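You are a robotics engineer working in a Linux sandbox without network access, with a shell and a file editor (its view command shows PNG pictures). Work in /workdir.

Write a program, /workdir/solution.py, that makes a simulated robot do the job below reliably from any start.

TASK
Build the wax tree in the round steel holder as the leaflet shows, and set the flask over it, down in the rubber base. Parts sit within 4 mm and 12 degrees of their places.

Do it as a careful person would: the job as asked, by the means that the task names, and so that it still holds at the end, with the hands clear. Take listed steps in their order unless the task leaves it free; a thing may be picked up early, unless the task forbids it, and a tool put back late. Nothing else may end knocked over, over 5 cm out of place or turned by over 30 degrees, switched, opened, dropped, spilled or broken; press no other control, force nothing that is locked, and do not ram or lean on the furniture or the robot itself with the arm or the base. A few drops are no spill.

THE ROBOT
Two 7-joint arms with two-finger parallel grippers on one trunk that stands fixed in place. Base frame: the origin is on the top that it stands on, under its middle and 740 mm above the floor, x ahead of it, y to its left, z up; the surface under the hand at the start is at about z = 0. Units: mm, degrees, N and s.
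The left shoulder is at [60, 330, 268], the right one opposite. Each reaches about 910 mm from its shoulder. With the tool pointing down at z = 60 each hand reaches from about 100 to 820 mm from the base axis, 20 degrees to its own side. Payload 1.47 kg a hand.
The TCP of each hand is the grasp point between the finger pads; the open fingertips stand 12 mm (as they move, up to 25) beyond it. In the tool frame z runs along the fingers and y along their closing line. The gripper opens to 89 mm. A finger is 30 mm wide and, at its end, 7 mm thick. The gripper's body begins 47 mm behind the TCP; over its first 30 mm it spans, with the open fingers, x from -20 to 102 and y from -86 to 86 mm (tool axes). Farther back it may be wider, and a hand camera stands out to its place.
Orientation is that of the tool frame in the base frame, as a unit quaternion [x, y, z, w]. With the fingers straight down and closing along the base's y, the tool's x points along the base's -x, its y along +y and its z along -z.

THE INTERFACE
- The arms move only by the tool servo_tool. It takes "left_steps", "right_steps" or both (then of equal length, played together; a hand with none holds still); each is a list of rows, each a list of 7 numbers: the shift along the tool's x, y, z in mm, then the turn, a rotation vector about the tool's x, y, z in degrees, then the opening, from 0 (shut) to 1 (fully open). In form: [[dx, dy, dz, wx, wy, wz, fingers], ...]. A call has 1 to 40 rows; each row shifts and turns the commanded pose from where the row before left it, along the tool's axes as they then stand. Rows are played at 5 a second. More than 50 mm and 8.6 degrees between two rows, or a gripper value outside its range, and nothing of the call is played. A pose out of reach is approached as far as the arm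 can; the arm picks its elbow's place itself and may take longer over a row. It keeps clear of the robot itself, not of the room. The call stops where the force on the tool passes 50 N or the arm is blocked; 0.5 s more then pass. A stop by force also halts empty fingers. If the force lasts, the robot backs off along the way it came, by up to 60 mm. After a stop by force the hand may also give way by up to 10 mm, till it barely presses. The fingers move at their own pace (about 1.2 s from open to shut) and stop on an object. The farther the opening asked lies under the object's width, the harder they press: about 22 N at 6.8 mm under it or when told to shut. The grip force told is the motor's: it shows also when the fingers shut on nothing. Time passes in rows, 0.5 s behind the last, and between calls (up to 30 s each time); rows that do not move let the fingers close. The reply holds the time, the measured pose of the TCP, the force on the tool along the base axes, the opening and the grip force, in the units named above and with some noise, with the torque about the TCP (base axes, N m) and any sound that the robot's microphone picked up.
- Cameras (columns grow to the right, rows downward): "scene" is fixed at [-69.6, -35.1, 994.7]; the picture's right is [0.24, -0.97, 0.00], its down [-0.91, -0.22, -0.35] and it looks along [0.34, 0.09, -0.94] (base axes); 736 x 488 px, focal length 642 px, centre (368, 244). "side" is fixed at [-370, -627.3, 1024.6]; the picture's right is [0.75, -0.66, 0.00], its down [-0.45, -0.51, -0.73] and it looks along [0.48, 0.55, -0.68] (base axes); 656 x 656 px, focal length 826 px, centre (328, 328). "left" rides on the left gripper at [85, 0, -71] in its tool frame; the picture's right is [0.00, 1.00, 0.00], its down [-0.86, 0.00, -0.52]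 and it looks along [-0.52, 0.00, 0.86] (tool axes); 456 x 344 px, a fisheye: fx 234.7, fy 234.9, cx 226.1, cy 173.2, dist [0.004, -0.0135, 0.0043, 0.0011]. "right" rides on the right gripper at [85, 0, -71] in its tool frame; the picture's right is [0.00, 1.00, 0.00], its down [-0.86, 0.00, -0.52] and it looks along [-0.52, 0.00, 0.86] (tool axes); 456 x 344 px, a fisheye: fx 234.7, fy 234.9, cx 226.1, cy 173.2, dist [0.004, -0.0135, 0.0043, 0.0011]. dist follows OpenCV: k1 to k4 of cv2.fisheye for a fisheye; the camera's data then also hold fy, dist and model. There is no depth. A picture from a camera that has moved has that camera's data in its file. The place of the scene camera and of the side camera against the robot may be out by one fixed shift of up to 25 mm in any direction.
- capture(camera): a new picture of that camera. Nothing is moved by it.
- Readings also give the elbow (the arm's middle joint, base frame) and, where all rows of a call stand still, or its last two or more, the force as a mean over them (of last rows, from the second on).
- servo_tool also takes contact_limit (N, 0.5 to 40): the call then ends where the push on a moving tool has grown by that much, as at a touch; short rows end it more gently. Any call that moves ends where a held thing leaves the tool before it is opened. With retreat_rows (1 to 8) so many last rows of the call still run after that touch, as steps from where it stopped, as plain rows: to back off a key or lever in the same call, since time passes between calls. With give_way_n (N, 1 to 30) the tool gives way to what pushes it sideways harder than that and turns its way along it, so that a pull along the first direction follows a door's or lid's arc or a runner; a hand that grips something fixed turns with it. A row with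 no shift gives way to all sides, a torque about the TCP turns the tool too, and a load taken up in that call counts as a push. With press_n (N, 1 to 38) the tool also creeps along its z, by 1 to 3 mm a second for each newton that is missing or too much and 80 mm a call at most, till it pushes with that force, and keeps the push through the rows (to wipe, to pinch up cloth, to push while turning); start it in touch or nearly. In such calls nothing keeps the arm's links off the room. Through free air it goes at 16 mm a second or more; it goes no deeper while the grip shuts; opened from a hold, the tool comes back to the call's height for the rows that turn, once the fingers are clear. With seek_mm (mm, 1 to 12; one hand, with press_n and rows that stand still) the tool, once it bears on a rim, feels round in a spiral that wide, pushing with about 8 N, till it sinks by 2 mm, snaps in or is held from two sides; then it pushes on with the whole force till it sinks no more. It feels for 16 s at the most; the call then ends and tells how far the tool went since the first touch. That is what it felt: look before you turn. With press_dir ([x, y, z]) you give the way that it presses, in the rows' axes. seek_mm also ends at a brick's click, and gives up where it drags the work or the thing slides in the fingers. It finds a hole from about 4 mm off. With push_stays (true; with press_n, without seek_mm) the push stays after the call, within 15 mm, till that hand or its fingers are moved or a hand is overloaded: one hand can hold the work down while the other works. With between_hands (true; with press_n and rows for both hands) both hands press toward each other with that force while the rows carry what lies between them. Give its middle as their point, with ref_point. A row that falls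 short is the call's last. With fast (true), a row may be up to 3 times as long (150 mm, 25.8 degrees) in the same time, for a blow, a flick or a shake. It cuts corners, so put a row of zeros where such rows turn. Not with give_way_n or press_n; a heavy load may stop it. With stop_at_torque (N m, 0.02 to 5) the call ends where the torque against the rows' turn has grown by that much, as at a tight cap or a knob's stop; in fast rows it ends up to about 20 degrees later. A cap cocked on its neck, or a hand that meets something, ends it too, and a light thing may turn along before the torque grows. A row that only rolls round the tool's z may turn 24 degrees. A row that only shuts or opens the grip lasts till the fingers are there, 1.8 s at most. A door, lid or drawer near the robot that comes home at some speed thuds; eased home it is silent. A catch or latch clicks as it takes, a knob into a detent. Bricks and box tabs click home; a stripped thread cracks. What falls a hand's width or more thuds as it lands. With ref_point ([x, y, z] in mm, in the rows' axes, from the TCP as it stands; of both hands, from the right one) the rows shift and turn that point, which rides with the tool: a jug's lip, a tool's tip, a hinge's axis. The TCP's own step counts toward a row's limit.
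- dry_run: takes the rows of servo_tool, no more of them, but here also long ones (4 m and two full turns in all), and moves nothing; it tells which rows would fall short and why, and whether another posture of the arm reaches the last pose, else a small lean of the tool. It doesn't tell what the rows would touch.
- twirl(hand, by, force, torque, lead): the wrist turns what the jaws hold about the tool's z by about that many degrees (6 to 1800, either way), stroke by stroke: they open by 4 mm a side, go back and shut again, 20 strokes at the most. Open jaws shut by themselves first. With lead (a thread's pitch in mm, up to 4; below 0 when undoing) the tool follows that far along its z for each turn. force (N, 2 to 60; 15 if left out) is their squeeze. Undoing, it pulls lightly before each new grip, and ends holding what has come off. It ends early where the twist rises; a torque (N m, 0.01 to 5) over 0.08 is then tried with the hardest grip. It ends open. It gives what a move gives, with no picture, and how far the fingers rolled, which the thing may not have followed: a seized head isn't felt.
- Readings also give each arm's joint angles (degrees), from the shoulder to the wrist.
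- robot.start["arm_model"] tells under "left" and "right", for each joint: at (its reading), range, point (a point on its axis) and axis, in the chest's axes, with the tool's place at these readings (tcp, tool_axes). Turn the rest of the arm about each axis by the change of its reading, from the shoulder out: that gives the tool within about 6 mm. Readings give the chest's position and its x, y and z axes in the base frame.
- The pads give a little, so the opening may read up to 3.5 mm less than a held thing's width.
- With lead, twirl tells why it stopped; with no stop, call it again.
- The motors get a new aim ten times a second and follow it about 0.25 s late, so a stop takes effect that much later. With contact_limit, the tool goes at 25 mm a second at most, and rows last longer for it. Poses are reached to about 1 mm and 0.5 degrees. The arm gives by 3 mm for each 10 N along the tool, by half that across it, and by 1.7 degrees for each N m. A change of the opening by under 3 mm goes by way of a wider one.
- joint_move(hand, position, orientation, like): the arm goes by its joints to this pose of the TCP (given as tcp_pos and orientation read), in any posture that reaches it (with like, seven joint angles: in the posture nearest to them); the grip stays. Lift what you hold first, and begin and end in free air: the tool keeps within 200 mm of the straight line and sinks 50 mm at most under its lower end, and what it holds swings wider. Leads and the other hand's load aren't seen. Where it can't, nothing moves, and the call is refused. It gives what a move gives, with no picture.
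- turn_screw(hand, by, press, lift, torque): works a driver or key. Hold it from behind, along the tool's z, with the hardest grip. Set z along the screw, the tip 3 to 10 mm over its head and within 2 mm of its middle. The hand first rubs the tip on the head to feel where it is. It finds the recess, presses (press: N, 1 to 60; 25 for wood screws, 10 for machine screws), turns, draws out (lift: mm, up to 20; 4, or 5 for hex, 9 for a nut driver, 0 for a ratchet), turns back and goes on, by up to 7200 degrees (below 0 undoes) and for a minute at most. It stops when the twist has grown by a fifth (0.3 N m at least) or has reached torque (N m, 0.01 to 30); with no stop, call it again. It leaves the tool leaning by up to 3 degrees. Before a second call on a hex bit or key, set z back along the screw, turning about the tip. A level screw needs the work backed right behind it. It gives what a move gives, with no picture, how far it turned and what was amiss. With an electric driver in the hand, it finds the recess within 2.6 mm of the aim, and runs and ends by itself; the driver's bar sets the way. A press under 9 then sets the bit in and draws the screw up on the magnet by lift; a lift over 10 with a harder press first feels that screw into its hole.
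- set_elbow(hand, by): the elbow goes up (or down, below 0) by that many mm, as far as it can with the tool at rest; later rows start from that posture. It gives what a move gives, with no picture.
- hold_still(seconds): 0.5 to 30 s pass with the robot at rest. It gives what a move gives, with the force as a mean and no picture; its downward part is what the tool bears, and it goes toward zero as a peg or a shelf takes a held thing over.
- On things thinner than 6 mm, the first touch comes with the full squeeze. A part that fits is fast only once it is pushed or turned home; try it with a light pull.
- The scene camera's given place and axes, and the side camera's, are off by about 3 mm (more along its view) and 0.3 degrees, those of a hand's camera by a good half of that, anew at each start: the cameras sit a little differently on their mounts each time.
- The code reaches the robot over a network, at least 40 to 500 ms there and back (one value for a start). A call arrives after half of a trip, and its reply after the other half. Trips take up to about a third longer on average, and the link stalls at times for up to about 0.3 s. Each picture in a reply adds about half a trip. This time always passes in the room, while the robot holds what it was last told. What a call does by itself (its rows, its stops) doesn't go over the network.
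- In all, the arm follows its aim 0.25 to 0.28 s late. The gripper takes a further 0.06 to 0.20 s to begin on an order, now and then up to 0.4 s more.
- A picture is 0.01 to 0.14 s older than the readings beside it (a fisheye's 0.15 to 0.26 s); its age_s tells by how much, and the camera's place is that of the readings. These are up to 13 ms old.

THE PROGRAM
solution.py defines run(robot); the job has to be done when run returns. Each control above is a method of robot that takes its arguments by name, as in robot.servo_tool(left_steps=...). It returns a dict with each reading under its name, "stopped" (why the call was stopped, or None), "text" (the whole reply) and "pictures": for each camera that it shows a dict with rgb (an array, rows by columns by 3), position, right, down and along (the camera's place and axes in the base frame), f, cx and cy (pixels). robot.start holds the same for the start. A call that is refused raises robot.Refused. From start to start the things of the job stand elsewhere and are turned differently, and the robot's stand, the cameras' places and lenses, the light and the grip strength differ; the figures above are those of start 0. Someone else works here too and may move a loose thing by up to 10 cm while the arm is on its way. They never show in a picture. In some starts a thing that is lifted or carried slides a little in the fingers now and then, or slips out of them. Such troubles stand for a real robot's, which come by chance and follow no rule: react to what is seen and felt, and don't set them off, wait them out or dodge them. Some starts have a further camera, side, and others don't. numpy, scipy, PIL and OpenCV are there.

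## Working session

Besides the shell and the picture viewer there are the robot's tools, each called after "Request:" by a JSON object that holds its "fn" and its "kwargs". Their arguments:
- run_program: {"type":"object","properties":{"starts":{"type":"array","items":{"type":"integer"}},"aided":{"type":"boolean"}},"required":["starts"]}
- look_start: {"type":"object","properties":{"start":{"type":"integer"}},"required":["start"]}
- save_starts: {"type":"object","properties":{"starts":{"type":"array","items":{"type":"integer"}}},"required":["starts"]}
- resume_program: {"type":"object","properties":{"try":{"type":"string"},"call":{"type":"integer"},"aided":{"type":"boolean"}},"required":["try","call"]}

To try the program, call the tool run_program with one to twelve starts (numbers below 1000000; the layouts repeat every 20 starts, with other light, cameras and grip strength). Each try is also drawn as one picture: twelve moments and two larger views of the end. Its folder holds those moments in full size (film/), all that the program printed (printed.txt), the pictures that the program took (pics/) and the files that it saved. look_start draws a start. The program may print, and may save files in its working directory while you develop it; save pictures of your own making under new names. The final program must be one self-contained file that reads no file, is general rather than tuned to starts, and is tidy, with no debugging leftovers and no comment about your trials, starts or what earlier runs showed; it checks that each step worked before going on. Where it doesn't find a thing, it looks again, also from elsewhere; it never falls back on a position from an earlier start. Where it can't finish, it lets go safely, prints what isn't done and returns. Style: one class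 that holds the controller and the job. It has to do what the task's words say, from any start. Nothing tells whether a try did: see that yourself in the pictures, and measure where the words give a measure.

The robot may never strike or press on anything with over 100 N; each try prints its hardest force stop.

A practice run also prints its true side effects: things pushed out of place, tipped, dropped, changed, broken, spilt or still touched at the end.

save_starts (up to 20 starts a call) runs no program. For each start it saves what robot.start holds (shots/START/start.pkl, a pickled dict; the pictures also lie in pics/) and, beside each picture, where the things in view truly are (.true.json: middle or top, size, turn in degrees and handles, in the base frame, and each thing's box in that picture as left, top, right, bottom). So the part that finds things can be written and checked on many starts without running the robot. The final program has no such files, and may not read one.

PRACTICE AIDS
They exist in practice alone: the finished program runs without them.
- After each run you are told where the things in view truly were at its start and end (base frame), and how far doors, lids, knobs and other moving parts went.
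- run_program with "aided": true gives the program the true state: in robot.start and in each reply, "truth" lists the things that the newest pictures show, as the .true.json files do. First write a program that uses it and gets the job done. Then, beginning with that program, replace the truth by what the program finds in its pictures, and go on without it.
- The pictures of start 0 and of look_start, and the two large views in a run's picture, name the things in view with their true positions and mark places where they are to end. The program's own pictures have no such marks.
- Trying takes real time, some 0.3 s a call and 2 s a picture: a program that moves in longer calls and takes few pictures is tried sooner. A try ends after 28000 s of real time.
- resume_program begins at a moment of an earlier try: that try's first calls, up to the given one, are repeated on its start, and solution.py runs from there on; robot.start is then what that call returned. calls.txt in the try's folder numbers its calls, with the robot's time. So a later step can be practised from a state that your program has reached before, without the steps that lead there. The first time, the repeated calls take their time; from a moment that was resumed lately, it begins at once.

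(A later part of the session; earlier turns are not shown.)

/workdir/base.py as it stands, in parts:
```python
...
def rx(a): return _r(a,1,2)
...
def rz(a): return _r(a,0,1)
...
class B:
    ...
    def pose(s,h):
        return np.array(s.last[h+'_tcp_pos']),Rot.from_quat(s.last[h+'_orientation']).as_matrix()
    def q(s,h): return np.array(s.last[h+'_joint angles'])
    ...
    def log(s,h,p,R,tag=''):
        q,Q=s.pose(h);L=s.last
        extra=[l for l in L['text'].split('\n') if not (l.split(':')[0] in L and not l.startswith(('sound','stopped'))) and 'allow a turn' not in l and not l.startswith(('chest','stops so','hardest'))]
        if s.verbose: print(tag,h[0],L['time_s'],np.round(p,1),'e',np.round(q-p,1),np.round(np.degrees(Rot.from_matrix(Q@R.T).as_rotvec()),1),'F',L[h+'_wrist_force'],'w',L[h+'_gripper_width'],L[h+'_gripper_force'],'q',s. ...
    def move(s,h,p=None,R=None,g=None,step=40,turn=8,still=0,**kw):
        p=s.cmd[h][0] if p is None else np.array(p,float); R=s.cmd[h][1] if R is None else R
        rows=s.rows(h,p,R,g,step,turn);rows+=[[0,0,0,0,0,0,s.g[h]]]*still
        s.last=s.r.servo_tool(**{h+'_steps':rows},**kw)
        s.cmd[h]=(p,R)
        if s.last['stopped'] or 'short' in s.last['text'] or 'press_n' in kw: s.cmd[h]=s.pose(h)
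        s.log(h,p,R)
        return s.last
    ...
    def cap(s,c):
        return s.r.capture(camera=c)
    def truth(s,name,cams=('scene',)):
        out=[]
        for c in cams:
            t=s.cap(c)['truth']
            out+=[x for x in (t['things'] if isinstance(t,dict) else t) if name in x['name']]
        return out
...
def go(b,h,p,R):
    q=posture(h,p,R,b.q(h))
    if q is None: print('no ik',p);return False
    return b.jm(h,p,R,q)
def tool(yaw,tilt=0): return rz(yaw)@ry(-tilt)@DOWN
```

Request:
{"fn": "run_program", "kwargs": {"starts": [0], "aided": true}}

```text
start 0: the program ran to its end; ended at 183 s after 116 calls; force stops 0; side effects: none; picture: runs/006_start0/film.png
truly, at the start (base frame, mm): rubber sprue base middle [404.0, -260.0, 10.0], turned -164.0 degrees; short wax trunk middle [214.0, -45.0, 14.0], turned -148.0 degrees; wax runner middle [462.0, -31.0, 9.0], turned 81.0 degrees; green signet pattern middle [168.0, 325.0, 4.0], turned 110.0 degrees; green signet pattern middle [354.0, 339.0, 4.0], turned -20.0 degrees; green signet pattern middle [322.0, 253.0, 4.0], turned 27.0 degrees; green signet pattern middle [377.0, -53.0, 8.0], turned 16.0 degrees; green signet pattern middle [302.0, 71.0, 4.0], turned -19.0 degrees; long wax trunk middle [255.0, -149.0, 23.0], turned -2.0 degrees; wax runner middle [273.0, -306.0, 9.0], turned 119.0 degrees; blue band pattern middle [231.0, 224.0, 25.0], turned -6.0 degrees; blue band pattern middle [227.0, 185.0, 25.0], turned -6.0 degrees; blue band pattern middle [223.0, 145.0, 25.0], turned -6.0 degrees; blue band pattern middle [218.0, 105.0, 25.0], turned -6.0 degrees; blue band pattern middle [214.0, 65.0, 25.0], turned -6.0 degrees; purple heart pattern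 middle [320.0, -87.0, 22.0], turned 112.0 degrees
truly, at the end (base frame, mm): rubber sprue base middle [338.0, -70.0, 14.0], turned -162.0 degrees; short wax trunk middle [338.0, -69.0, 26.0], turned -146.0 degrees; wax runner middle [462.0, -31.0, 9.0], turned 81.0 degrees; green signet pattern middle [168.0, 325.0, 4.0], turned 110.0 degrees; green signet pattern middle [354.0, 339.0, 4.0], turned -20.0 degrees; green signet pattern middle [322.0, 253.0, 4.0], turned 27.0 degrees; green signet pattern middle [259.0, -215.0, 4.0], turned 16.0 degrees; green signet pattern middle [302.0, 71.0, 4.0], turned -19.0 degrees; long wax trunk middle [255.0, -149.0, 23.0], turned -2.0 degrees; wax runner middle [340.0, -67.0, 41.0], turned 130.0 degrees; blue band pattern middle [231.0, 224.0, 25.0], turned -6.0 degrees; blue band pattern middle [227.0, 185.0, 25.0], turned -6.0 degrees; blue band pattern middle [223.0, 145.0, 25.0], turned -6.0 degrees; blue band pattern middle [218.0, 105.0, 25.0], turned -6.0 degrees; blue band pattern middle [214.0, 65.0, 25.0], turned -6.0 degrees; purple heart pattern middle [330.0, -197.0, 18.0], turned 112.0 degrees
1  -2   2 147   0  35 115] el [  95 -299  562] 
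 r 160.0 [336.7 -70.8  75.9] e [0.9 0.8 0.6] [-0.   0.2 -0. ] F [-1.1, 0.6, 0.2] w 14.0 21.8 q [ 41  -1   2 147   0  35 115] el [  93 -298  562] 
 r 161.4 [336.7 -70.8  74.4] e [0.6 0.5 0.7] [-0.   0.2 -0. ] F [0.1, 0.3, 0.2] w 14.0 21.5 q [ 41  -1   2 147   0  34 115] el [  96 -297  564] 
 r 163.1 [336.7 -70.8  72.9] e [-0.7 -1.  -0.3] [-0.2  0.1 -0. ] F [0.4, 0.2, 0.2] w 14.0 22.1 q [ 41  -1   2 147   0  34 115] el [  96 -297  564] 
 r 164.5 [336.7 -70.8  71.4] e [ 0.8 -0.5  0.5] [-0.   0.2 -0. ] F [0.2, -0.3, 0.2] w 14.0 21.5 q [ 41   0   2 147   0  34 115] el [  97 -299  560] 
 r 165.9 [336.7 -70.8  69.9] e [ 0.9 -0.2  0.7] [-0.2  0.1 -0. ] F [-0.3, -0.3, 0.1] w 14.0 22.0 q [ 41   0   2 147   0  34 115] el [ 100 -293  562] 
 r 167.3 [336.7 -70.8  68.4] e [ 0.5 -0.1  0.9] [ 0.  0. -0.] F [1.1, 0.1, 1.8] w 14.0 22.2 q [ 41   0   2 147   0  33 115] el [ 103 -296  559] 
 r 168.7 [336.7 -70.8  66.9] e [0.6 0.1 2.3] [-0.1  0.1 -0. ] F [0.3, -0.4, 4.4] w 14.0 22.1 q [ 41   0   2 147   0  33 115] el [ 103 -296  559] 
 r 170.3 [336.7 -70.8  65.4] e [0.9 0.6 3.6] [-0.   0.2 -0. ] F [-0.5, -0.4, 9.7] w 14.0 21.9 q [ 41   0   2 147   0  33 115] el [ 100 -293  560] 
 r 171.7 [336.7 -70.8  63.9] e [1.1 1.1 4.9] [ 0.  0. -0.] F [0.0, -1.9, 10.3] w 14.0 21.8 q [ 41   0   2 147   0  33 115] el [ 100 -293  560] 
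 r 173.1 [336.7 -70.8  62.4] e [1.5 1.1 6.2] [ 0.1  0.1 -0. ] F [-1.9, -0.9, 13.2] w 14.0 21.6 q [ 41   0   2 147   0  33 115] el [  98 -295  559] 
 r 174.5 [336.7 -70.8  60.9] e [1.6 1.6 7.3] [ 0.2 -0.1 -0. ] F [-2.1, -1.4, 16.0] w 14.0 21.5 q [ 41   0   2 147   0  33 115] el [  99 -292  562] 
 r 175.9 [336.7 -70.8  59.4] e [2.  2.3 7.9] [ 0.2 -0.1 -0. ] F [-1.8, -2.4, 17.7] w 14.0 22.4 q [ 41   0   2 147   0  32 115] el [  97 -293  562] 
 r 177.3 [336.7 -70.8  57.9] e [1.5 2.7 8.9] [ 0.3 -0.2 -0. ] F [-1.1, -2.9, 17.0] w 14.0 22.1 q [ 41   1   2 147   0  32 115] el [ 101 -295  561] 
 r 178.8 [336.7 -70.8  56.4] e [2.  2.4 8.4] [ 0.3 -0.  -0. ] F [-3.3, -1.2, 17.6] w 14.0 22.2 q [ 41   1   2 147   0  32 115] el [  99 -294  559] 
 r 181.4 [336.7 -70.8  56.4] e [1.5 2.1 8.8] [ 0.2 -0.1 -0. ] F [-0.3, 0.0, 0.9] w 25.6 0.1 q [ 41   1   2 147   0  32 115] el [ 100 -294  559] 
 r 182.8 [336.7 -70.8 116.4] e [-0.2  0.   0.3] [ 0.2 -0.1 -0. ] F [0.4, -0.2, 0.5] w 25.6 0.1 q [ 40  -7   3 145   1  42 115] el [  72 -320  566] 
    [('wax runner', [462.0, -31.0, 9.0], 81.0, 0), ('wax runner', [340.0, -67.0, 41.0], 130.0, 0)]
```

```bash
cd /workdir; sed 's/ q \[.*\] el \[[^]]*\]//' runs/006_start0/printed.txt | cut -c1-260
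```

```text
JM l 5.5 [300. 300. 380.] e [-0.1  0.2  0.5] [ 0.1 -0.1 -0. ] F [0.4, 0.3, 0.3] w 88.5 0.0 
HEART
JM r 11.5 [319.9 -87.1 121.2] e [ 0.2  0.2 -0.2] [ 0.  -0.2 -0.1] F [0.6, 0.3, -0.3] w 89.2 0.0 
 r 14.5 [319.9 -87.1 121.2] e [ 0.4  0.3 -0. ] [ 0.  -0.2 -0.1] F [0.0, -0.6, 0.1] w 18.1 0.0 
 r 16.3 [319.9 -87.1  65.2] e [ 0.  -0.4 -0.7] [ 0.  -0.2 -0.1] F [-0.3, -0.2, -0.3] w 18.1 0.1 
 r 17.3 [319.9 -86.7  66. ] e [ 0.   0.4 -0.3] [ 0.  -0.2 -0.1] F [0.2, -1.4, -0.3] w 18.1 0.0 
 r 19.0 [319.9 -86.7  52. ] e [ 0.4 -0.6 -0.6] [ 0.  -0.2 -0.1] F [0.2, -0.5, -1.3] w 18.1 0.1 
 r 20.8 [319.9 -86.7  52. ] e [ 0.3 -0.4 -0.2] [ 0.  -0.2 -0.1] F [0.5, 0.4, 0.3] w 6.1 21.5 
 r 22.4 [319.9 -86.7 122. ] e [ 0.3 -0.1 -0.2] [ 0.  -0.2 -0.1] F [0.1, 0.3, -0.3] w 6.1 21.1 
JM r 23.9 [ 330.2 -197.1  107.8] e [ 0.3 -0.4  0.1] [ 0.1  0.1 -0. ] F [0.0, -0.5, 0.0] w 6.1 21.3 
 r 25.5 [ 330.2 -197.1   59.8] e [ 0.3 -0.4  0.3] [0.1 0.1 0. ] F [-0.8, 0.5, 0.3] w 6.1 21.6 
 r 26.6 [ 329.9 -196.7   59.5] e [ 0.7 -0.8 -0.2] [-0.1  0.1  0. ] F [-0.7, 0.0, 0.0] w 6.1 21.7 
    [('purple heart', [330.0, -198.0, 30.0], 112.0, 1)]
 r 29.4 [ 329.9 -196.7   45.5] e [0.6 0.  2.2] [-0.1  0.1  0. ] F [0.5, -0.2, -0.2] w 6.1 20.9 ["stopped in row 7 (right hand): the force on the tool changed by as much as was asked; the commanded pose now lies on the row's line, as far along as the tool got"]
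 r 31.4 [ 330.5 -196.7   47.7] e [ 0.   0.  -0.1] [0. 0. 0.] F [-0.3, 0.3, -0.2] w 16.0 0.0 
 r 32.7 [ 330.5 -196.7  107.7] e [0.2 0.  0.1] [ 0.1 -0.1 -0. ] F [-1.2, 0.0, 0.0] w 16.0 0.0 
    [('purple heart', [330.0, -197.0, 18.0], 112.0, 0)]
SIGNET
JM r 35.7 [370.7 -69.4 103. ] e [-0.1  0.2  0.1] [0.1 0.3 0.2] F [-0.7, 0.6, 0.3] w 16.0 0.1 
 r 37.9 [370.7 -69.4 103. ] e [-0.1  0.2  0.1] [0.2 0.2 0.2] F [-0.3, 0.6, 0.1] w 7.9 0.1 
 r 39.9 [370.7 -69.4  41.2] e [-0.2 -0.1 -0.7] [0.2 0.2 0.2] F [0.0, -0.1, 0.9] w 7.9 0.1 
 r 40.9 [370.8 -69.3  41.9] e [-0.3 -0.2 -1.4] [0.2 0.2 0.2] F [0.0, 0.8, 0.2] w 7.9 0.0 
 r 42.4 [370.8 -69.3  33.7] e [-0.2  0.3  0.2] [0.2 0.2 0.3] F [0.4, 0.2, -0.5] w 7.9 0.0 
 r 44.2 [370.8 -69.3  33.7] e [0.9 0.3 0.7] [0.2 0.2 0.2] F [-0.9, 0.2, 1.5] w 3.3 18.3 
 r 45.8 [370.8 -69.3 103.7] e [0.6 0.4 0.4] [ 0.1 -0.  -0. ] F [0.4, 0.0, 0.0] w 2.8 19.2 
    [('green signet', [168.0, 325.0, 4.0], 110.0, 85), ('green signet', [354.0, 339.0, 4.0], -20.0, 85), ('green signet', [322.0, 253.0, 4.0], 27.0, 85), ('green signet', [378.0, -54.0, 77.0], 14.0, 84), ('green signet', [302.0, 71.0, 4.0], -19.0, 85)]
JM r 48.0 [ 251.7 -229.    90.4] e [-0.7  0.   0.4] [-0.2 -0.2 -0. ] F [-0.5, 0.1, -1.1] w 2.8 18.5 
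 r 49.8 [ 251.7 -229.    42.4] e [ 0.4 -0.3 -0.8] [-0.2 -0.2 -0. ] F [0.1, 0.7, -0.2] w 2.8 18.7 
 r 50.8 [ 251.3 -228.7   43.2] e [-0.6 -0.6 -0.4] [-0.2 -0.2  0. ] F [0.3, -0.5, -0.3] w 2.8 19.0 
    [('green signet', [168.0, 325.0, 4.0], 110.0, 85), ('green signet', [354.0, 339.0, 4.0], -20.0, 85), ('green signet', [322.0, 253.0, 4.0], 27.0, 85), ('green signet', [257.0, -215.0, 16.0], 15.0, 84), ('green signet', [302.0, 71.0, 4.0], -19.0, 85)]
 r 53.8 [ 251.3 -228.7   29.2] e [ 0.4 -0.5  1.3] [-0.2 -0.2  0. ] F [0.3, 0.3, 0.0] w 2.8 18.8 ["stopped in row 7 (right hand): the force on the tool changed by as much as was asked; the commanded pose now lies on the row's line, as far along as the tool got"
 r 55.2 [ 251.7 -229.2   30.5] e [-0.6  1.   0.1] [0. 0. 0.] F [0.2, 0.1, 0.2] w 7.8 0.0 
 r 56.6 [ 251.7 -229.2   90.5] e [ 0.   0.7 -0.4] [-0.2 -0.1 -0.1] F [-0.2, -0.1, -0.2] w 7.8 0.0 
    [('green signet', [168.0, 325.0, 4.0], 110.0, 85), ('green signet', [354.0, 339.0, 4.0], -20.0, 85), ('green signet', [322.0, 253.0, 4.0], 27.0, 85), ('green signet', [259.0, -215.0, 4.0], 16.0, 85), ('green signet', [302.0, 71.0, 4.0], -19.0, 85)]
BASE
JM r 59.3 [ 403.5 -259.9  104.8] e [0.5 0.2 0.3] [-0.2  0.1 -0.1] F [0.4, 0.6, -1.4] w 7.8 0.1 
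 r 61.6 [ 403.5 -259.9  104.8] e [0.3 0.  0.3] [-0.2  0.  -0.1] F [0.8, -0.1, -0.2] w 28.1 0.1 
 r 63.6 [ 403.5 -259.9   44.3] e [0.9 0.2 0.1] [-0.2  0.1 -0.1] F [0.4, 0.5, 0.4] w 28.1 0.1 
 r 64.6 [ 402.7 -260.2   44.3] e [0.9 0.1 0.4] [-0.2  0.  -0.1] F [-0.7, 0.2, -0.6] w 28.1 0.1 
 r 66.0 [ 402.7 -260.2   34.8] e [-0.3  0.8  0. ] [-0.2  0.1 -0.1] F [0.5, 0.4, 0.6] w 28.1 0.1 
 r 67.8 [ 402.7 -260.2   34.8] e [0.1 0.9 0.2] [-0.2  0.  -0.1] F [0.5, 1.1, 0.1] w 15.4 21.5 
 r 69.4 [ 402.7 -260.2  104.8] e [ 0.1 -0.2 -1.3] [-0.2  0.1 -0.1] F [0.4, -0.8, -0.8] w 15.4 21.6 
JM r 71.1 [336.2 -69.1  99. ] e [-0.4  0.5  0.2] [-0.1  0.1 -0.1] F [0.2, -0.6, -0.4] w 15.4 22.2 
 r 72.7 [336.2 -69.1  51. ] e [-0.5 -0.8 -1.3] [-0.2  0.1 -0.1] F [-0.5, 0.3, -0.5] w 15.4 21.8 
 r 73.8 [336.7 -68.3  52.3] e [-0.1 -0.4 -0.2] [-0.1 -0.1 -0.1] F [0.4, 1.1, -1.3] w 15.4 22.0 
    [('rubber sprue', [337.0, -69.0, 27.0], -164.0, 0)]
 r 75.6 [336.7 -68.3  50.8] e [-0.3 -0.7  0. ] [-0.2  0.  -0.1] F [-0.4, 0.8, -1.1] w 15.4 22.4 
 r 77.0 [336.7 -68.3  49.3] e [ 0.  -0.2 -0.3] [-0.2  0.  -0.1] F [0.4, -0.6, -1.3] w 15.4 22.4 
 r 78.4 [336.7 -68.3  47.8] e [-0.1  0.8  0. ] [-0.2  0.  -0.1] F [-0.6, -0.2, -0.7] w 15.4 21.9 
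 r 79.8 [336.7 -68.3  46.3] e [0.  0.6 0.4] [-0.2  0.  -0.1] F [-0.4, -0.2, -0.6] w 15.4 22.0 
 r 81.2 [336.7 -68.3  44.8] e [-0.1  0.5  0.3] [-0.2  0.  -0.1] F [-0.1, 0.8, -1.0] w 15.4 22.0 
 r 82.6 [336.7 -68.3  43.3] e [-0.1  0.4  0.3] [-0.2  0.  -0.1] F [-0.4, -0.5, -0.1] w 15.4 21.9 
 r 84.0 [336.7 -68.3  41.8] e [0.8 0.7 0.4] [-0.1 -0.1 -0.1] F [-0.8, -0.7, -1.2] w 15.4 22.2 
 r 85.4 [336.7 -68.3  40.3] e [ 0.2 -0.1  0. ] [-0.2  0.1 -0.1] F [0.2, -1.3, 0.7] w 15.4 21.9 
 r 86.8 [336.7 -68.3  38.8] e [ 0.3 -0.1  1.5] [-0.2  0.  -0.1] F [-1.0, -1.9, 5.0] w 15.4 21.8 
 r 88.2 [336.7 -68.3  37.3] e [ 0.4 -0.2  3. ] [-0.2  0.  -0.2] F [-3.0, -3.3, 7.9] w 15.4 22.0 
 r 89.5 [336.7 -68.3  35.8] e [ 0.5 -0.2  4.4] [-0.2 -0.1 -0.2] F [-3.2, -4.1, 10.2] w 15.4 21.9 
 r 91.8 [336.7 -68.3  35.8] e [ 0.4 -0.3  4.4] [-0.2  0.2 -0.1] F [0.8, -0.9, 0.3] w 25.6 0.0 
 r 93.2 [336.7 -68.3  95.8] e [ 0.4  0.2 -0.2] [-0.1  0.1 -0.1] F [-0.2, 0.0, -0.4] w 25.6 0.1 
    [('rubber sprue', [337.0, -69.0, 15.0], -163.0, 2)]
TRUNK
JM r 95.1 [213.8 -44.7 104.4] e [-0.2  0.4 -0.5] [-0.2  0.  -0.1] F [-0.2, 0.8, 0.7] w 25.6 0.1 
 r 97.1 [213.8 -44.7 104.4] e [ 0.2  0.5 -0.5] [-0.2  0.2 -0.1] F [0.1, 0.1, -0.2] w 24.1 0.0 
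 r 99.0 [213.8 -44.7  44.9] e [-1.1 -0.4 -0.3] [-0.2  0.2 -0.2] F [-0.5, -0.4, -1.1] w 24.1 0.1 
 r 100.0 [214.8 -44.2  45.1] e [ 0.1 -0.3 -0.6] [-0.2  0.1 -0.2] F [-0.2, -0.3, -0.4] w 24.1 0.1 
 r 101.4 [214.8 -44.2  34.6] e [-0.1 -0.2 -0. ] [-0.2  0.1 -0.2] F [0.5, 0.3, -0.3] w 24.1 0.0 
 r 103.4 [214.8 -44.2  34.6] e [-0.1 -0.2  0.1] [-0.2  0.1 -0.2] F [-0.4, -0.1, 0.0] w 12.1 22.1 
 r 104.9 [214.8 -44.2 104.6] e [ 0.6 -0.8 -0. ] [-0.2  0.  -0.2] F [0.6, 0.3, -0.6] w 12.1 22.2 
JM r 107.0 [337.9 -69.5 106.5] e [-0.6  0.5  0.5] [ 0.1 -0.2  0. ] F [0.4, 0.1, 0.6] w 12.1 22.1 
 r 109.4 [337.9 -69.5  58.5] e [-1.1  0.4  1. ] [ 0.1 -0.1  0. ] F [0.1, 0.7, -0.8] w 12.1 22.3 
 r 110.4 [338.9 -69.8  57.5] e [-0.4 -0.3  0.3] [ 0.1 -0.2  0. ] F [0.1, 0.5, 1.1] w 12.1 21.9 
    [('short wax tr', [339.0, -70.0, 37.0], -148.0, 1)]
 r 112.3 [338.9 -69.8  56. ] e [-0.2 -0.2  0.4] [ 0.1 -0.2  0. ] F [0.4, 0.6, -0.4] w 11.7 22.1 
 r 113.6 [338.9 -69.8  54.5] e [0.3 0.  0.1] [ 0.1 -0.1  0. ] F [-1.8, -0.3, 0.7] w 11.7 22.4 
 r 115.0 [338.9 -69.8  53. ] e [0.2 0.1 1.4] [ 0.1 -0.1  0. ] F [-2.1, -0.8, 4.4] w 11.7 22.3 
 r 116.4 [338.9 -69.8  51.5] e [-0.   0.3  2.6] [-0.  -0.2  0. ] F [-3.1, -1.8, 8.3] w 11.7 22.4 
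 r 117.8 [338.9 -69.8  50. ] e [-0.   0.6  4.2] [-0.  -0.2  0. ] F [-4.5, -2.7, 10.2] w 11.7 21.7 
 r 119.2 [338.9 -69.8  48.5] e [-0.1  0.7  5.3] [0.  0.2 0.2] F [-6.9, -1.8, 12.8] w 11.7 21.9 
 r 120.6 [338.9 -69.8  47. ] e [0.2 0.8 5.3] [ 0.1 -0.1  0.1] F [-5.9, -1.0, 12.2] w 12.2 21.8 
 r 122.2 [338.9 -69.8  45.5] e [-0.   1.   6.3] [ 0.2 -0.   0.1] F [-7.0, -3.2, 17.2] w 12.2 22.2 
 r 123.6 [338.9 -69.8  44. ] e [-0.4  0.9  6.8] [ 0.2 -0.   0.2] F [-7.7, -1.6, 17.7] w 12.2 22.1 
 r 125.0 [338.9 -69.8  42.5] e [-0.6 -0.3  2.9] [ 0.2 -0.   0. ] F [-5.4, -2.5, 9.7] w 12.2 21.7 
 r 126.4 [338.9 -69.8  41. ] e [-0.5 -0.2  4.4] [ 0.2 -0.   0.1] F [-7.4, -1.1, 11.9] w 12.2 21.8 
 r 127.8 [338.9 -69.8  39.5] e [-0.4  0.   5.9] [ 0.2 -0.   0.1] F [-8.6, -2.9, 16.3] w 12.2 21.4 
 r 129.2 [338.9 -69.8  38. ] e [-0.5  0.4  7. ] [0.1 0.1 0.1] F [-11.0, -3.6, 20.3] w 12.2 21.9 
 r 130.6 [338.9 -69.8  36.5] e [-0.4  0.6  8.5] [0.1 0.1 0.1] F [-11.2, -5.6, 24.9] w 12.2 21.6 
 r 132.0 [338.9 -69.8  35. ] e [-0.5  0.7 10. ] [ 0.2 -0.   0.1] F [-10.2, -5.8, 26.2] w 12.2 22.0 
 r 135.1 [338.9 -69.8  35. ] e [-0.7  0.3 10.1] [0.1 0.1 0.1] F [0.2, 0.0, -0.3] w 22.3 0.1 
 r 136.5 [338.9 -69.8  95. ] e [-0.9 -0.7  0.4] [ 0.2 -0.   0. ] F [-0.5, -0.2, 1.2] w 22.3 0.2 
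    [('short wax tr', [338.0, -70.0, 26.0], -148.0, 0)]
RUNNER
JM r 138.8 [ 270.3 -307.9  107.2] e [-0.2 -0.1 -0.8] [ 0.1  0.1 -0. ] F [0.1, -0.3, -0.4] w 22.3 0.1 
 r 141.0 [ 270.3 -307.9  107.2] e [-0.   0.1 -0.7] [-0.   0.2  0.2] F [0.3, -0.6, -0.4] w 26.7 0.0 
 r 143.0 [ 270.3 -307.9   46.2] e [ 0.2  0.9 -0.8] [-0.   0.2  0.2] F [0.9, -0.9, 0.5] w 26.7 0.0 
 r 144.0 [ 270.2 -308.7   46.9] e [ 0.1  0.6 -0.7] [-0.   0.2 -0. ] F [0.4, 0.4, 0.2] w 26.7 0.1 
 r 145.5 [ 270.2 -308.7   37.9] e [ 0.4 -0.3 -0.8] [-0.   0.2  0.2] F [0.0, -0.9, 0.5] w 26.7 0.0 
 r 147.5 [ 270.2 -308.7   37.9] e [ 0.6 -0.2 -0.6] [-0.   0.2  0.2] F [0.5, -0.6, 0.3] w 14.4 22.1 
 r 149.1 [ 270.2 -308.7  107.9] e [-1.5  0.1 -0.5] [-0.   0.2  0.2] F [0.4, 0.1, 0.3] w 14.4 22.1 
JM r 151.7 [337.4 -70.8 128.3] e [-0.1 -0.8 -0.2] [-0.   0.2 -0. ] F [-0.9, 0.2, 0.2] w 14.4 22.0 
 r 154.3 [337.4 -70.8  80.3] e [ 0.7  0.1 -0.1] [-0.   0.2 -0. ] F [-0.7, 0.6, -0.3] w 14.4 21.6 
 r 155.3 [336.7 -70.8  80.4] e [1.2 0.  0.7] [-0.   0.2 -0. ] F [0.5, 0.0, -0.2] w 14.4 22.2 
    [('wax runner', [462.0, -31.0, 9.0], 81.0, 0), ('wax runner', [340.0, -68.0, 53.0], 126.0, 0)]
 r 157.2 [336.7 -70.8  78.9] e [ 0.9 -0.3  0.5] [-0.   0.2 -0. ] F [0.7, -0.2, -0.3] w 14.4 21.9 
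 r 158.6 [336.7 -70.8  77.4] e [ 0.9 -0.2  1.2] [-0.2  0.1 -0. ] F [0.3, -0.8, 0.1] w 14.0 21.7 
 r 160.0 [336.7 -70.8  75.9] e [0.9 0.8 0.6] [-0.   0.2 -0. ] F [-1.1, 0.6, 0.2] w 14.0 21.8 
 r 161.4 [336.7 -70.8  74.4] e [0.6 0.5 0.7] [-0.   0.2 -0. ] F [0.1, 0.3, 0.2] w 14.0 21.5 
 r 163.1 [336.7 -70.8  72.9] e [-0.7 -1.  -0.3] [-0.2  0.1 -0. ] F [0.4, 0.2, 0.2] w 14.0 22.1 
 r 164.5 [336.7 -70.8  71.4] e [ 0.8 -0.5  0.5] [-0.   0.2 -0. ] F [0.2, -0.3, 0.2] w 14.0 21.5 
 r 165.9 [336.7 -70.8  69.9] e [ 0.9 -0.2  0.7] [-0.2  0.1 -0. ] F [-0.3, -0.3, 0.1] w 14.0 22.0 
 r 167.3 [336.7 -70.8  68.4] e [ 0.5 -0.1  0.9] [ 0.  0. -0.] F [1.1, 0.1, 1.8] w 14.0 22.2 
 r 168.7 [336.7 -70.8  66.9] e [0.6 0.1 2.3] [-0.1  0.1 -0. ] F [0.3, -0.4, 4.4] w 14.0 22.1 
 r 170.3 [336.7 -70.8  65.4] e [0.9 0.6 3.6] [-0.   0.2 -0. ] F [-0.5, -0.4, 9.7] w 14.0 21.9 
 r 171.7 [336.7 -70.8  63.9] e [1.1 1.1 4.9] [ 0.  0. -0.] F [0.0, -1.9, 10.3] w 14.0 21.8 
 r 173.1 [336.7 -70.8  62.4] e [1.5 1.1 6.2] [ 0.1  0.1 -0. ] F [-1.9, -0.9, 13.2] w 14.0 21.6 
 r 174.5 [336.7 -70.8  60.9] e [1.6 1.6 7.3] [ 0.2 -0.1 -0. ] F [-2.1, -1.4, 16.0] w 14.0 21.5 
 r 175.9 [336.7 -70.8  59.4] e [2.  2.3 7.9] [ 0.2 -0.1 -0. ] F [-1.8, -2.4, 17.7] w 14.0 22.4 
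 r 177.3 [336.7 -70.8  57.9] e [1.5 2.7 8.9] [ 0.3 -0.2 -0. ] F [-1.1, -2.9, 17.0] w 14.0 22.1 
 r 178.8 [336.7 -70.8  56.4] e [2.  2.4 8.4] [ 0.3 -0.  -0. ] F [-3.3, -1.2, 17.6] w 14.0 22.2 
 r 181.4 [336.7 -70.8  56.4] e [1.5 2.1 8.8] [ 0.2 -0.1 -0. ] F [-0.3, 0.0, 0.9] w 25.6 0.1 
 r 182.8 [336.7 -70.8 116.4] e [-0.2  0.   0.3] [ 0.2 -0.1 -0. ] F [0.4, -0.2, 0.5] w 25.6 0.1 
    [('wax runner', [462.0, -31.0, 9.0], 81.0, 0), ('wax runner', [340.0, -67.0, 41.0], 130.0, 0)]
```

View /workdir/runs/006_start0/film.png

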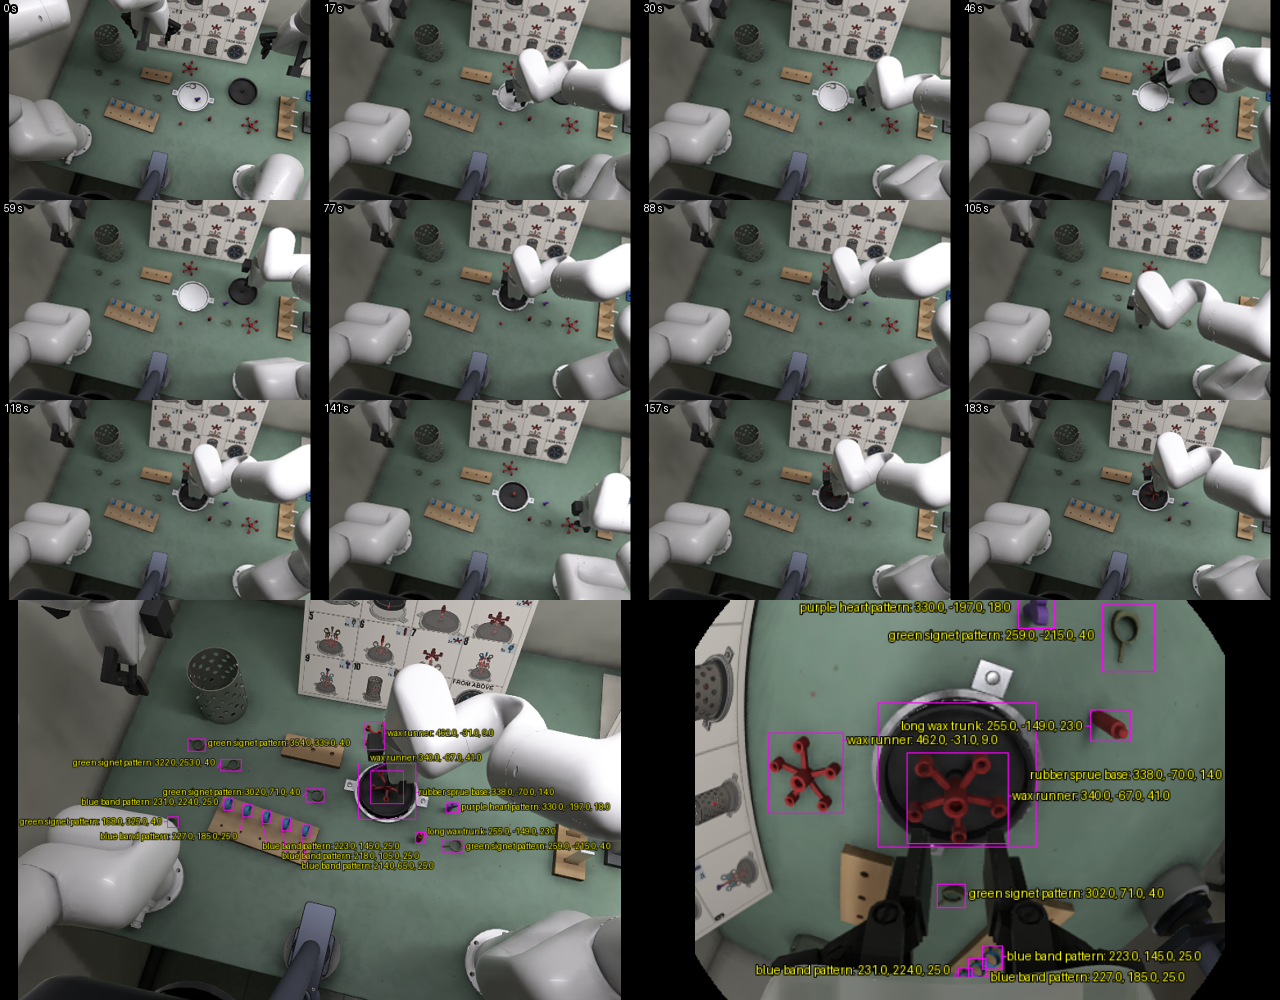

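```bash
cd /workdir; tail -3 runs/006_start0/calls.txt; sed -i "s/,'q',s.q(h).round().astype(int),'el',np.round(L\[h+'_elbow'\]).astype(int),extra or '')/,[e[:60] for e in extra] or '')/" base.py; cat > exlib.py <<'E'
def tip(w): return np.interp(w,[0,8,22,44.6,66.6,89],[24.8,25.4,25.3,23.6,19.7,12.2])
class X(B):
    h='right'
    def fine(b,p,R=None,**kw):
        h=b.h;p=np.array(p,float);b.move(h,p,R,step=12,**kw)
        e=p-b.pose(h)[0]
        if np.linalg.norm(e)>.7 and not b.last['stopped']: b.move(h,b.cmd[h][0]+e)
    def tr(b,name,near=None):
        T=[t for t in b.truth(name,(b.h,)) if near is None or np.linalg.norm(np.array(t['centre'][:2])-near[:2])<60]
        print('   ',[(t['name'][:12],t['centre'],t['yaw'],t['tilt']) for t in T]);return T
    def pick(b,c,R,w,depth,gap=6,u=0,up=70,lift=True):
        h=b.h;p=np.array(c,float)-R@[u,0,tip(w)-depth]
        go(b,h,p+[0,0,up],R);b.move(h,g=(w+2*gap)/89,still=3);b.cap(h)
        b.fine(p+[0,0,depth+6]);b.move(h,b.cmd[h][0]-[0,0,depth+6],step=4,contact_limit=5)
        b.move(h,g=0,still=2);p=b.pose(h)[0]
        if lift: b.move(h,b.cmd[h][0]+[0,0,up],step=20)
        return p
    def steps(b,n,dz,lim):
        for k in range(n):
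            b.move(b.h,b.cmd[b.h][0]+[0,0,dz],still=2)
            if abs(b.last[b.h+'_wrist_force'][2])>lim: break
    def let(b,w,gap=4,up=60):
        b.move(b.h,g=(w+2*gap)/89,still=2);b.move(b.h,b.cmd[b.h][0]+[0,0,up],step=20)
H=np.array([337.5,-69.7,0])
E
cat > ex.py <<'E'
def run(robot):
    b=X(robot);h='right'
    print('PULL');R=tool(108);b.pick(H+[0,0,46.8],R,15,3,lift=False,up=40);b.steps(8,1.5,12);b.tr('wax');b.tr('rubber')
    b.move(h,R=tool(104));b.steps(12,-1.5,10);b.let(15);b.tr('wax',H)
    print('SIGNET');Rp=rz(16)@rx(85);o=np.array([259,-215,0])+20*rz(16)@[0,1,0]+[0,0,1.85];R=tool(106,30)
    c=o+Rp@[0,0,27];v=3.3
    p=b.pick(c,R,23.2,v*np.cos(np.radians(30)),gap=4,u=15-v*.5);b.tr('signet',c)
    Rt=rz(-108-90);ot=H+29*rz(-108)@[1,0,0]+[0,0,32+10.6]
    R2=Rt@Rp.T@R;p2=ot+Rt@Rp.T@(p-o)
    go(b,h,p2+[0,0,60],R2);print(b.q(h),b.last['right_elbow']);b.tr('signet',H);b.fine(p2+[0,0,4]);b.tr('signet',H);b.cap('side');b.steps(10,-1.5,10);b.tr('signet',H)
    b.let(23.2,3,50);b.tr('signet',H)
    print('TWIST');R=tool(-108+90+180);b.pick(ot+[0,0,-8+37],R,10.5,7,gap=3,lift=False,up=50);b.steps(8,1.5,12);b.tr('',H)
    b.move(h,R=tool(72));b.tr('',H);b.steps(12,-1.5,10);b.let(10.5);b.tr('',H)
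E
cat base.py exlib.py ex.py > solution.py
```

```text
114 181.4 s servo_tool
115 182.8 s servo_tool
116 183.2 s capture
```

Request:
{"fn": "resume_program", "kwargs": {"try": "006_start0", "call": 116, "aided": true}}

```text
start 0: the program ran to its end; ended at 304 s after 93 calls; force stops 0; side effects: none; picture: runs/007_start0/film.png
truly, at the start (base frame, mm): rubber sprue base middle [404.0, -260.0, 10.0], turned -164.0 degrees; short wax trunk middle [214.0, -45.0, 14.0], turned -148.0 degrees; wax runner middle [462.0, -31.0, 9.0], turned 81.0 degrees; green signet pattern middle [168.0, 325.0, 4.0], turned 110.0 degrees; green signet pattern middle [354.0, 339.0, 4.0], turned -20.0 degrees; green signet pattern middle [322.0, 253.0, 4.0], turned 27.0 degrees; green signet pattern middle [377.0, -53.0, 8.0], turned 16.0 degrees; green signet pattern middle [302.0, 71.0, 4.0], turned -19.0 degrees; long wax trunk middle [255.0, -149.0, 23.0], turned -2.0 degrees; wax runner middle [273.0, -306.0, 9.0], turned 119.0 degrees; blue band pattern middle [231.0, 224.0, 25.0], turned -6.0 degrees; blue band pattern middle [227.0, 185.0, 25.0], turned -6.0 degrees; blue band pattern middle [223.0, 145.0, 25.0], turned -6.0 degrees; blue band pattern middle [218.0, 105.0, 25.0], turned -6.0 degrees; blue band pattern middle [214.0, 65.0, 25.0], turned -6.0 degrees; purple heart pattern middle [320.0, -87.0, 22.0], turned 112.0 degrees
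truly, at the end (base frame, mm): rubber sprue base middle [338.0, -70.0, 14.0], turned -162.0 degrees; short wax trunk middle [338.0, -69.0, 26.0], turned -149.0 degrees; wax runner middle [462.0, -31.0, 9.0], turned 81.0 degrees; green signet pattern middle [168.0, 325.0, 4.0], turned 110.0 degrees; green signet pattern middle [354.0, 339.0, 4.0], turned -20.0 degrees; green signet pattern middle [322.0, 253.0, 4.0], turned 27.0 degrees; green signet pattern middle [273.0, -127.0, 4.0], turned -144.0 degrees; green signet pattern middle [302.0, 71.0, 4.0], turned -19.0 degrees; long wax trunk middle [255.0, -149.0, 23.0], turned -2.0 degrees; wax runner middle [340.0, -67.0, 41.0], turned 126.0 degrees; blue band pattern middle [231.0, 224.0, 25.0], turned -6.0 degrees; blue band pattern middle [227.0, 185.0, 25.0], turned -6.0 degrees; blue band pattern middle [223.0, 145.0, 25.0], turned -6.0 degrees; blue band pattern middle [218.0, 105.0, 25.0], turned -6.0 degrees; blue band pattern middle [214.0, 65.0, 25.0], turned -6.0 degrees; purple heart pattern middle [330.0, -197.0, 18.0], turned 112.0 degrees
0.  0.  0.1] F [0.3, 0.9, -0.7] w 0.0 18.2 
 r 272.1 [328.1 -98.1  93.6] e [ 0.5 -0.3 -0.1] [0.  0.  0.1] F [-0.3, 0.2, -0.8] w 0.0 18.4 
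 r 273.5 [328.1 -98.1  95.1] e [ 0.6 -0.2 -0.5] [0.  0.  0.1] F [0.4, 1.3, -1.0] w 0.0 18.2 
 r 274.9 [328.1 -98.1  96.6] e [ 0.5 -0.2  0.2] [0.  0.  0.1] F [-0.4, 0.4, 0.0] w 0.0 18.0 
 r 276.4 [328.1 -98.1  98.1] e [ 0.5 -0.2  0.2] [0.  0.  0.1] F [0.4, 0.4, 0.2] w 0.0 17.7 
 r 277.8 [328.1 -98.1  99.6] e [ 0.7 -0.3  0.5] [0.  0.  0.1] F [0.5, 0.4, 0.4] w 0.0 17.6 
 r 279.2 [328.1 -98.1 101.1] e [ 0.6 -0.5  0.1] [0.  0.  0.1] F [0.4, 0.3, -0.3] w 0.0 18.0 
    [('rubber sprue', [338.0, -70.0, 14.0], -162.0, 0), ('short wax tr', [338.0, -69.0, 26.0], -149.0, 0), ('wax runner', [340.0, -67.0, 41.0], 126.0, 0)]
 r 282.8 [328.1 -98.1 101.1] e [-0.1  0.4  0.5] [ 0.1 -0.1  0. ] F [0.1, -0.3, 0.5] w 0.0 18.0 
    [('rubber sprue', [338.0, -70.0, 14.0], -162.0, 0), ('short wax tr', [338.0, -69.0, 26.0], -149.0, 0), ('wax runner', [340.0, -67.0, 41.0], 126.0, 0)]
 r 284.8 [328.1 -98.1  99.6] e [0.3 0.5 0.8] [ 0.1 -0.1  0.2] F [-0.1, 0.1, -0.2] w 0.0 18.0 
 r 286.2 [328.1 -98.1  98.1] e [-0.1 -0.1  1. ] [ 0.1 -0.1  0.2] F [-0.2, -0.4, 0.7] w 0.0 18.0 
 r 287.5 [328.1 -98.1  96.6] e [0.2 0.2 0. ] [ 0.1 -0.1  0.2] F [-0.5, 0.2, -0.1] w 0.0 18.1 
 r 289.0 [328.1 -98.1  95.1] e [0.1 0.4 0.3] [ 0.1 -0.1  0.2] F [-0.3, -0.2, 0.0] w 0.0 17.8 
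 r 290.4 [328.1 -98.1  93.6] e [ 0.   0.2 -0.1] [ 0.1 -0.1  0.2] F [-0.3, -0.2, -0.5] w 0.0 17.9 
 r 291.8 [328.1 -98.1  92.1] e [0.3 0.6 0.1] [ 0.1 -0.1  0.2] F [0.8, -0.4, -1.0] w 0.0 18.3 
 r 293.2 [328.1 -98.1  90.6] e [0.3 0.4 0.5] [ 0.1 -0.1  0.2] F [-0.3, -0.4, 0.8] w 0.0 17.8 
 r 294.6 [328.1 -98.1  89.1] e [-0.6  0.5  0.7] [ 0.1 -0.1  0.2] F [0.8, -0.2, -0.4] w 0.0 18.2 
 r 296.0 [328.1 -98.1  87.6] e [-0.2  0.5  0.9] [ 0.1 -0.1  0.2] F [-0.2, 0.1, -1.0] w 0.0 18.0 
 r 297.4 [328.1 -98.1  86.1] e [-0.1  0.7  0.8] [ 0.1 -0.1  0.2] F [-0.5, 0.1, 1.0] w 0.0 17.9 
 r 298.8 [328.1 -98.1  84.6] e [-0.2  0.8  1.3] [ 0.1 -0.1  0.2] F [-0.6, 0.2, -0.2] w 0.0 18.1 
 r 300.2 [328.1 -98.1  83.1] e [0.2 0.9 1.4] [ 0.1 -0.1  0.2] F [0.5, -0.8, -0.5] w 0.0 17.9 
 r 302.0 [328.1 -98.1  83.1] e [0.2 0.9 1.4] [ 0.1 -0.1  0.2] F [-0.3, -0.7, -0.2] w 19.0 0.1 
 r 303.4 [328.1 -98.1 143.1] e [-1.   0.1  0.2] [ 0.1 -0.2  0.2] F [0.8, -1.2, -0.5] w 19.0 0.1 
    [('rubber sprue', [338.0, -70.0, 14.0], -162.0, 0), ('short wax tr', [338.0, -69.0, 26.0], -149.0, 0), ('wax runner', [340.0, -67.0, 41.0], 126.0, 0)]
```

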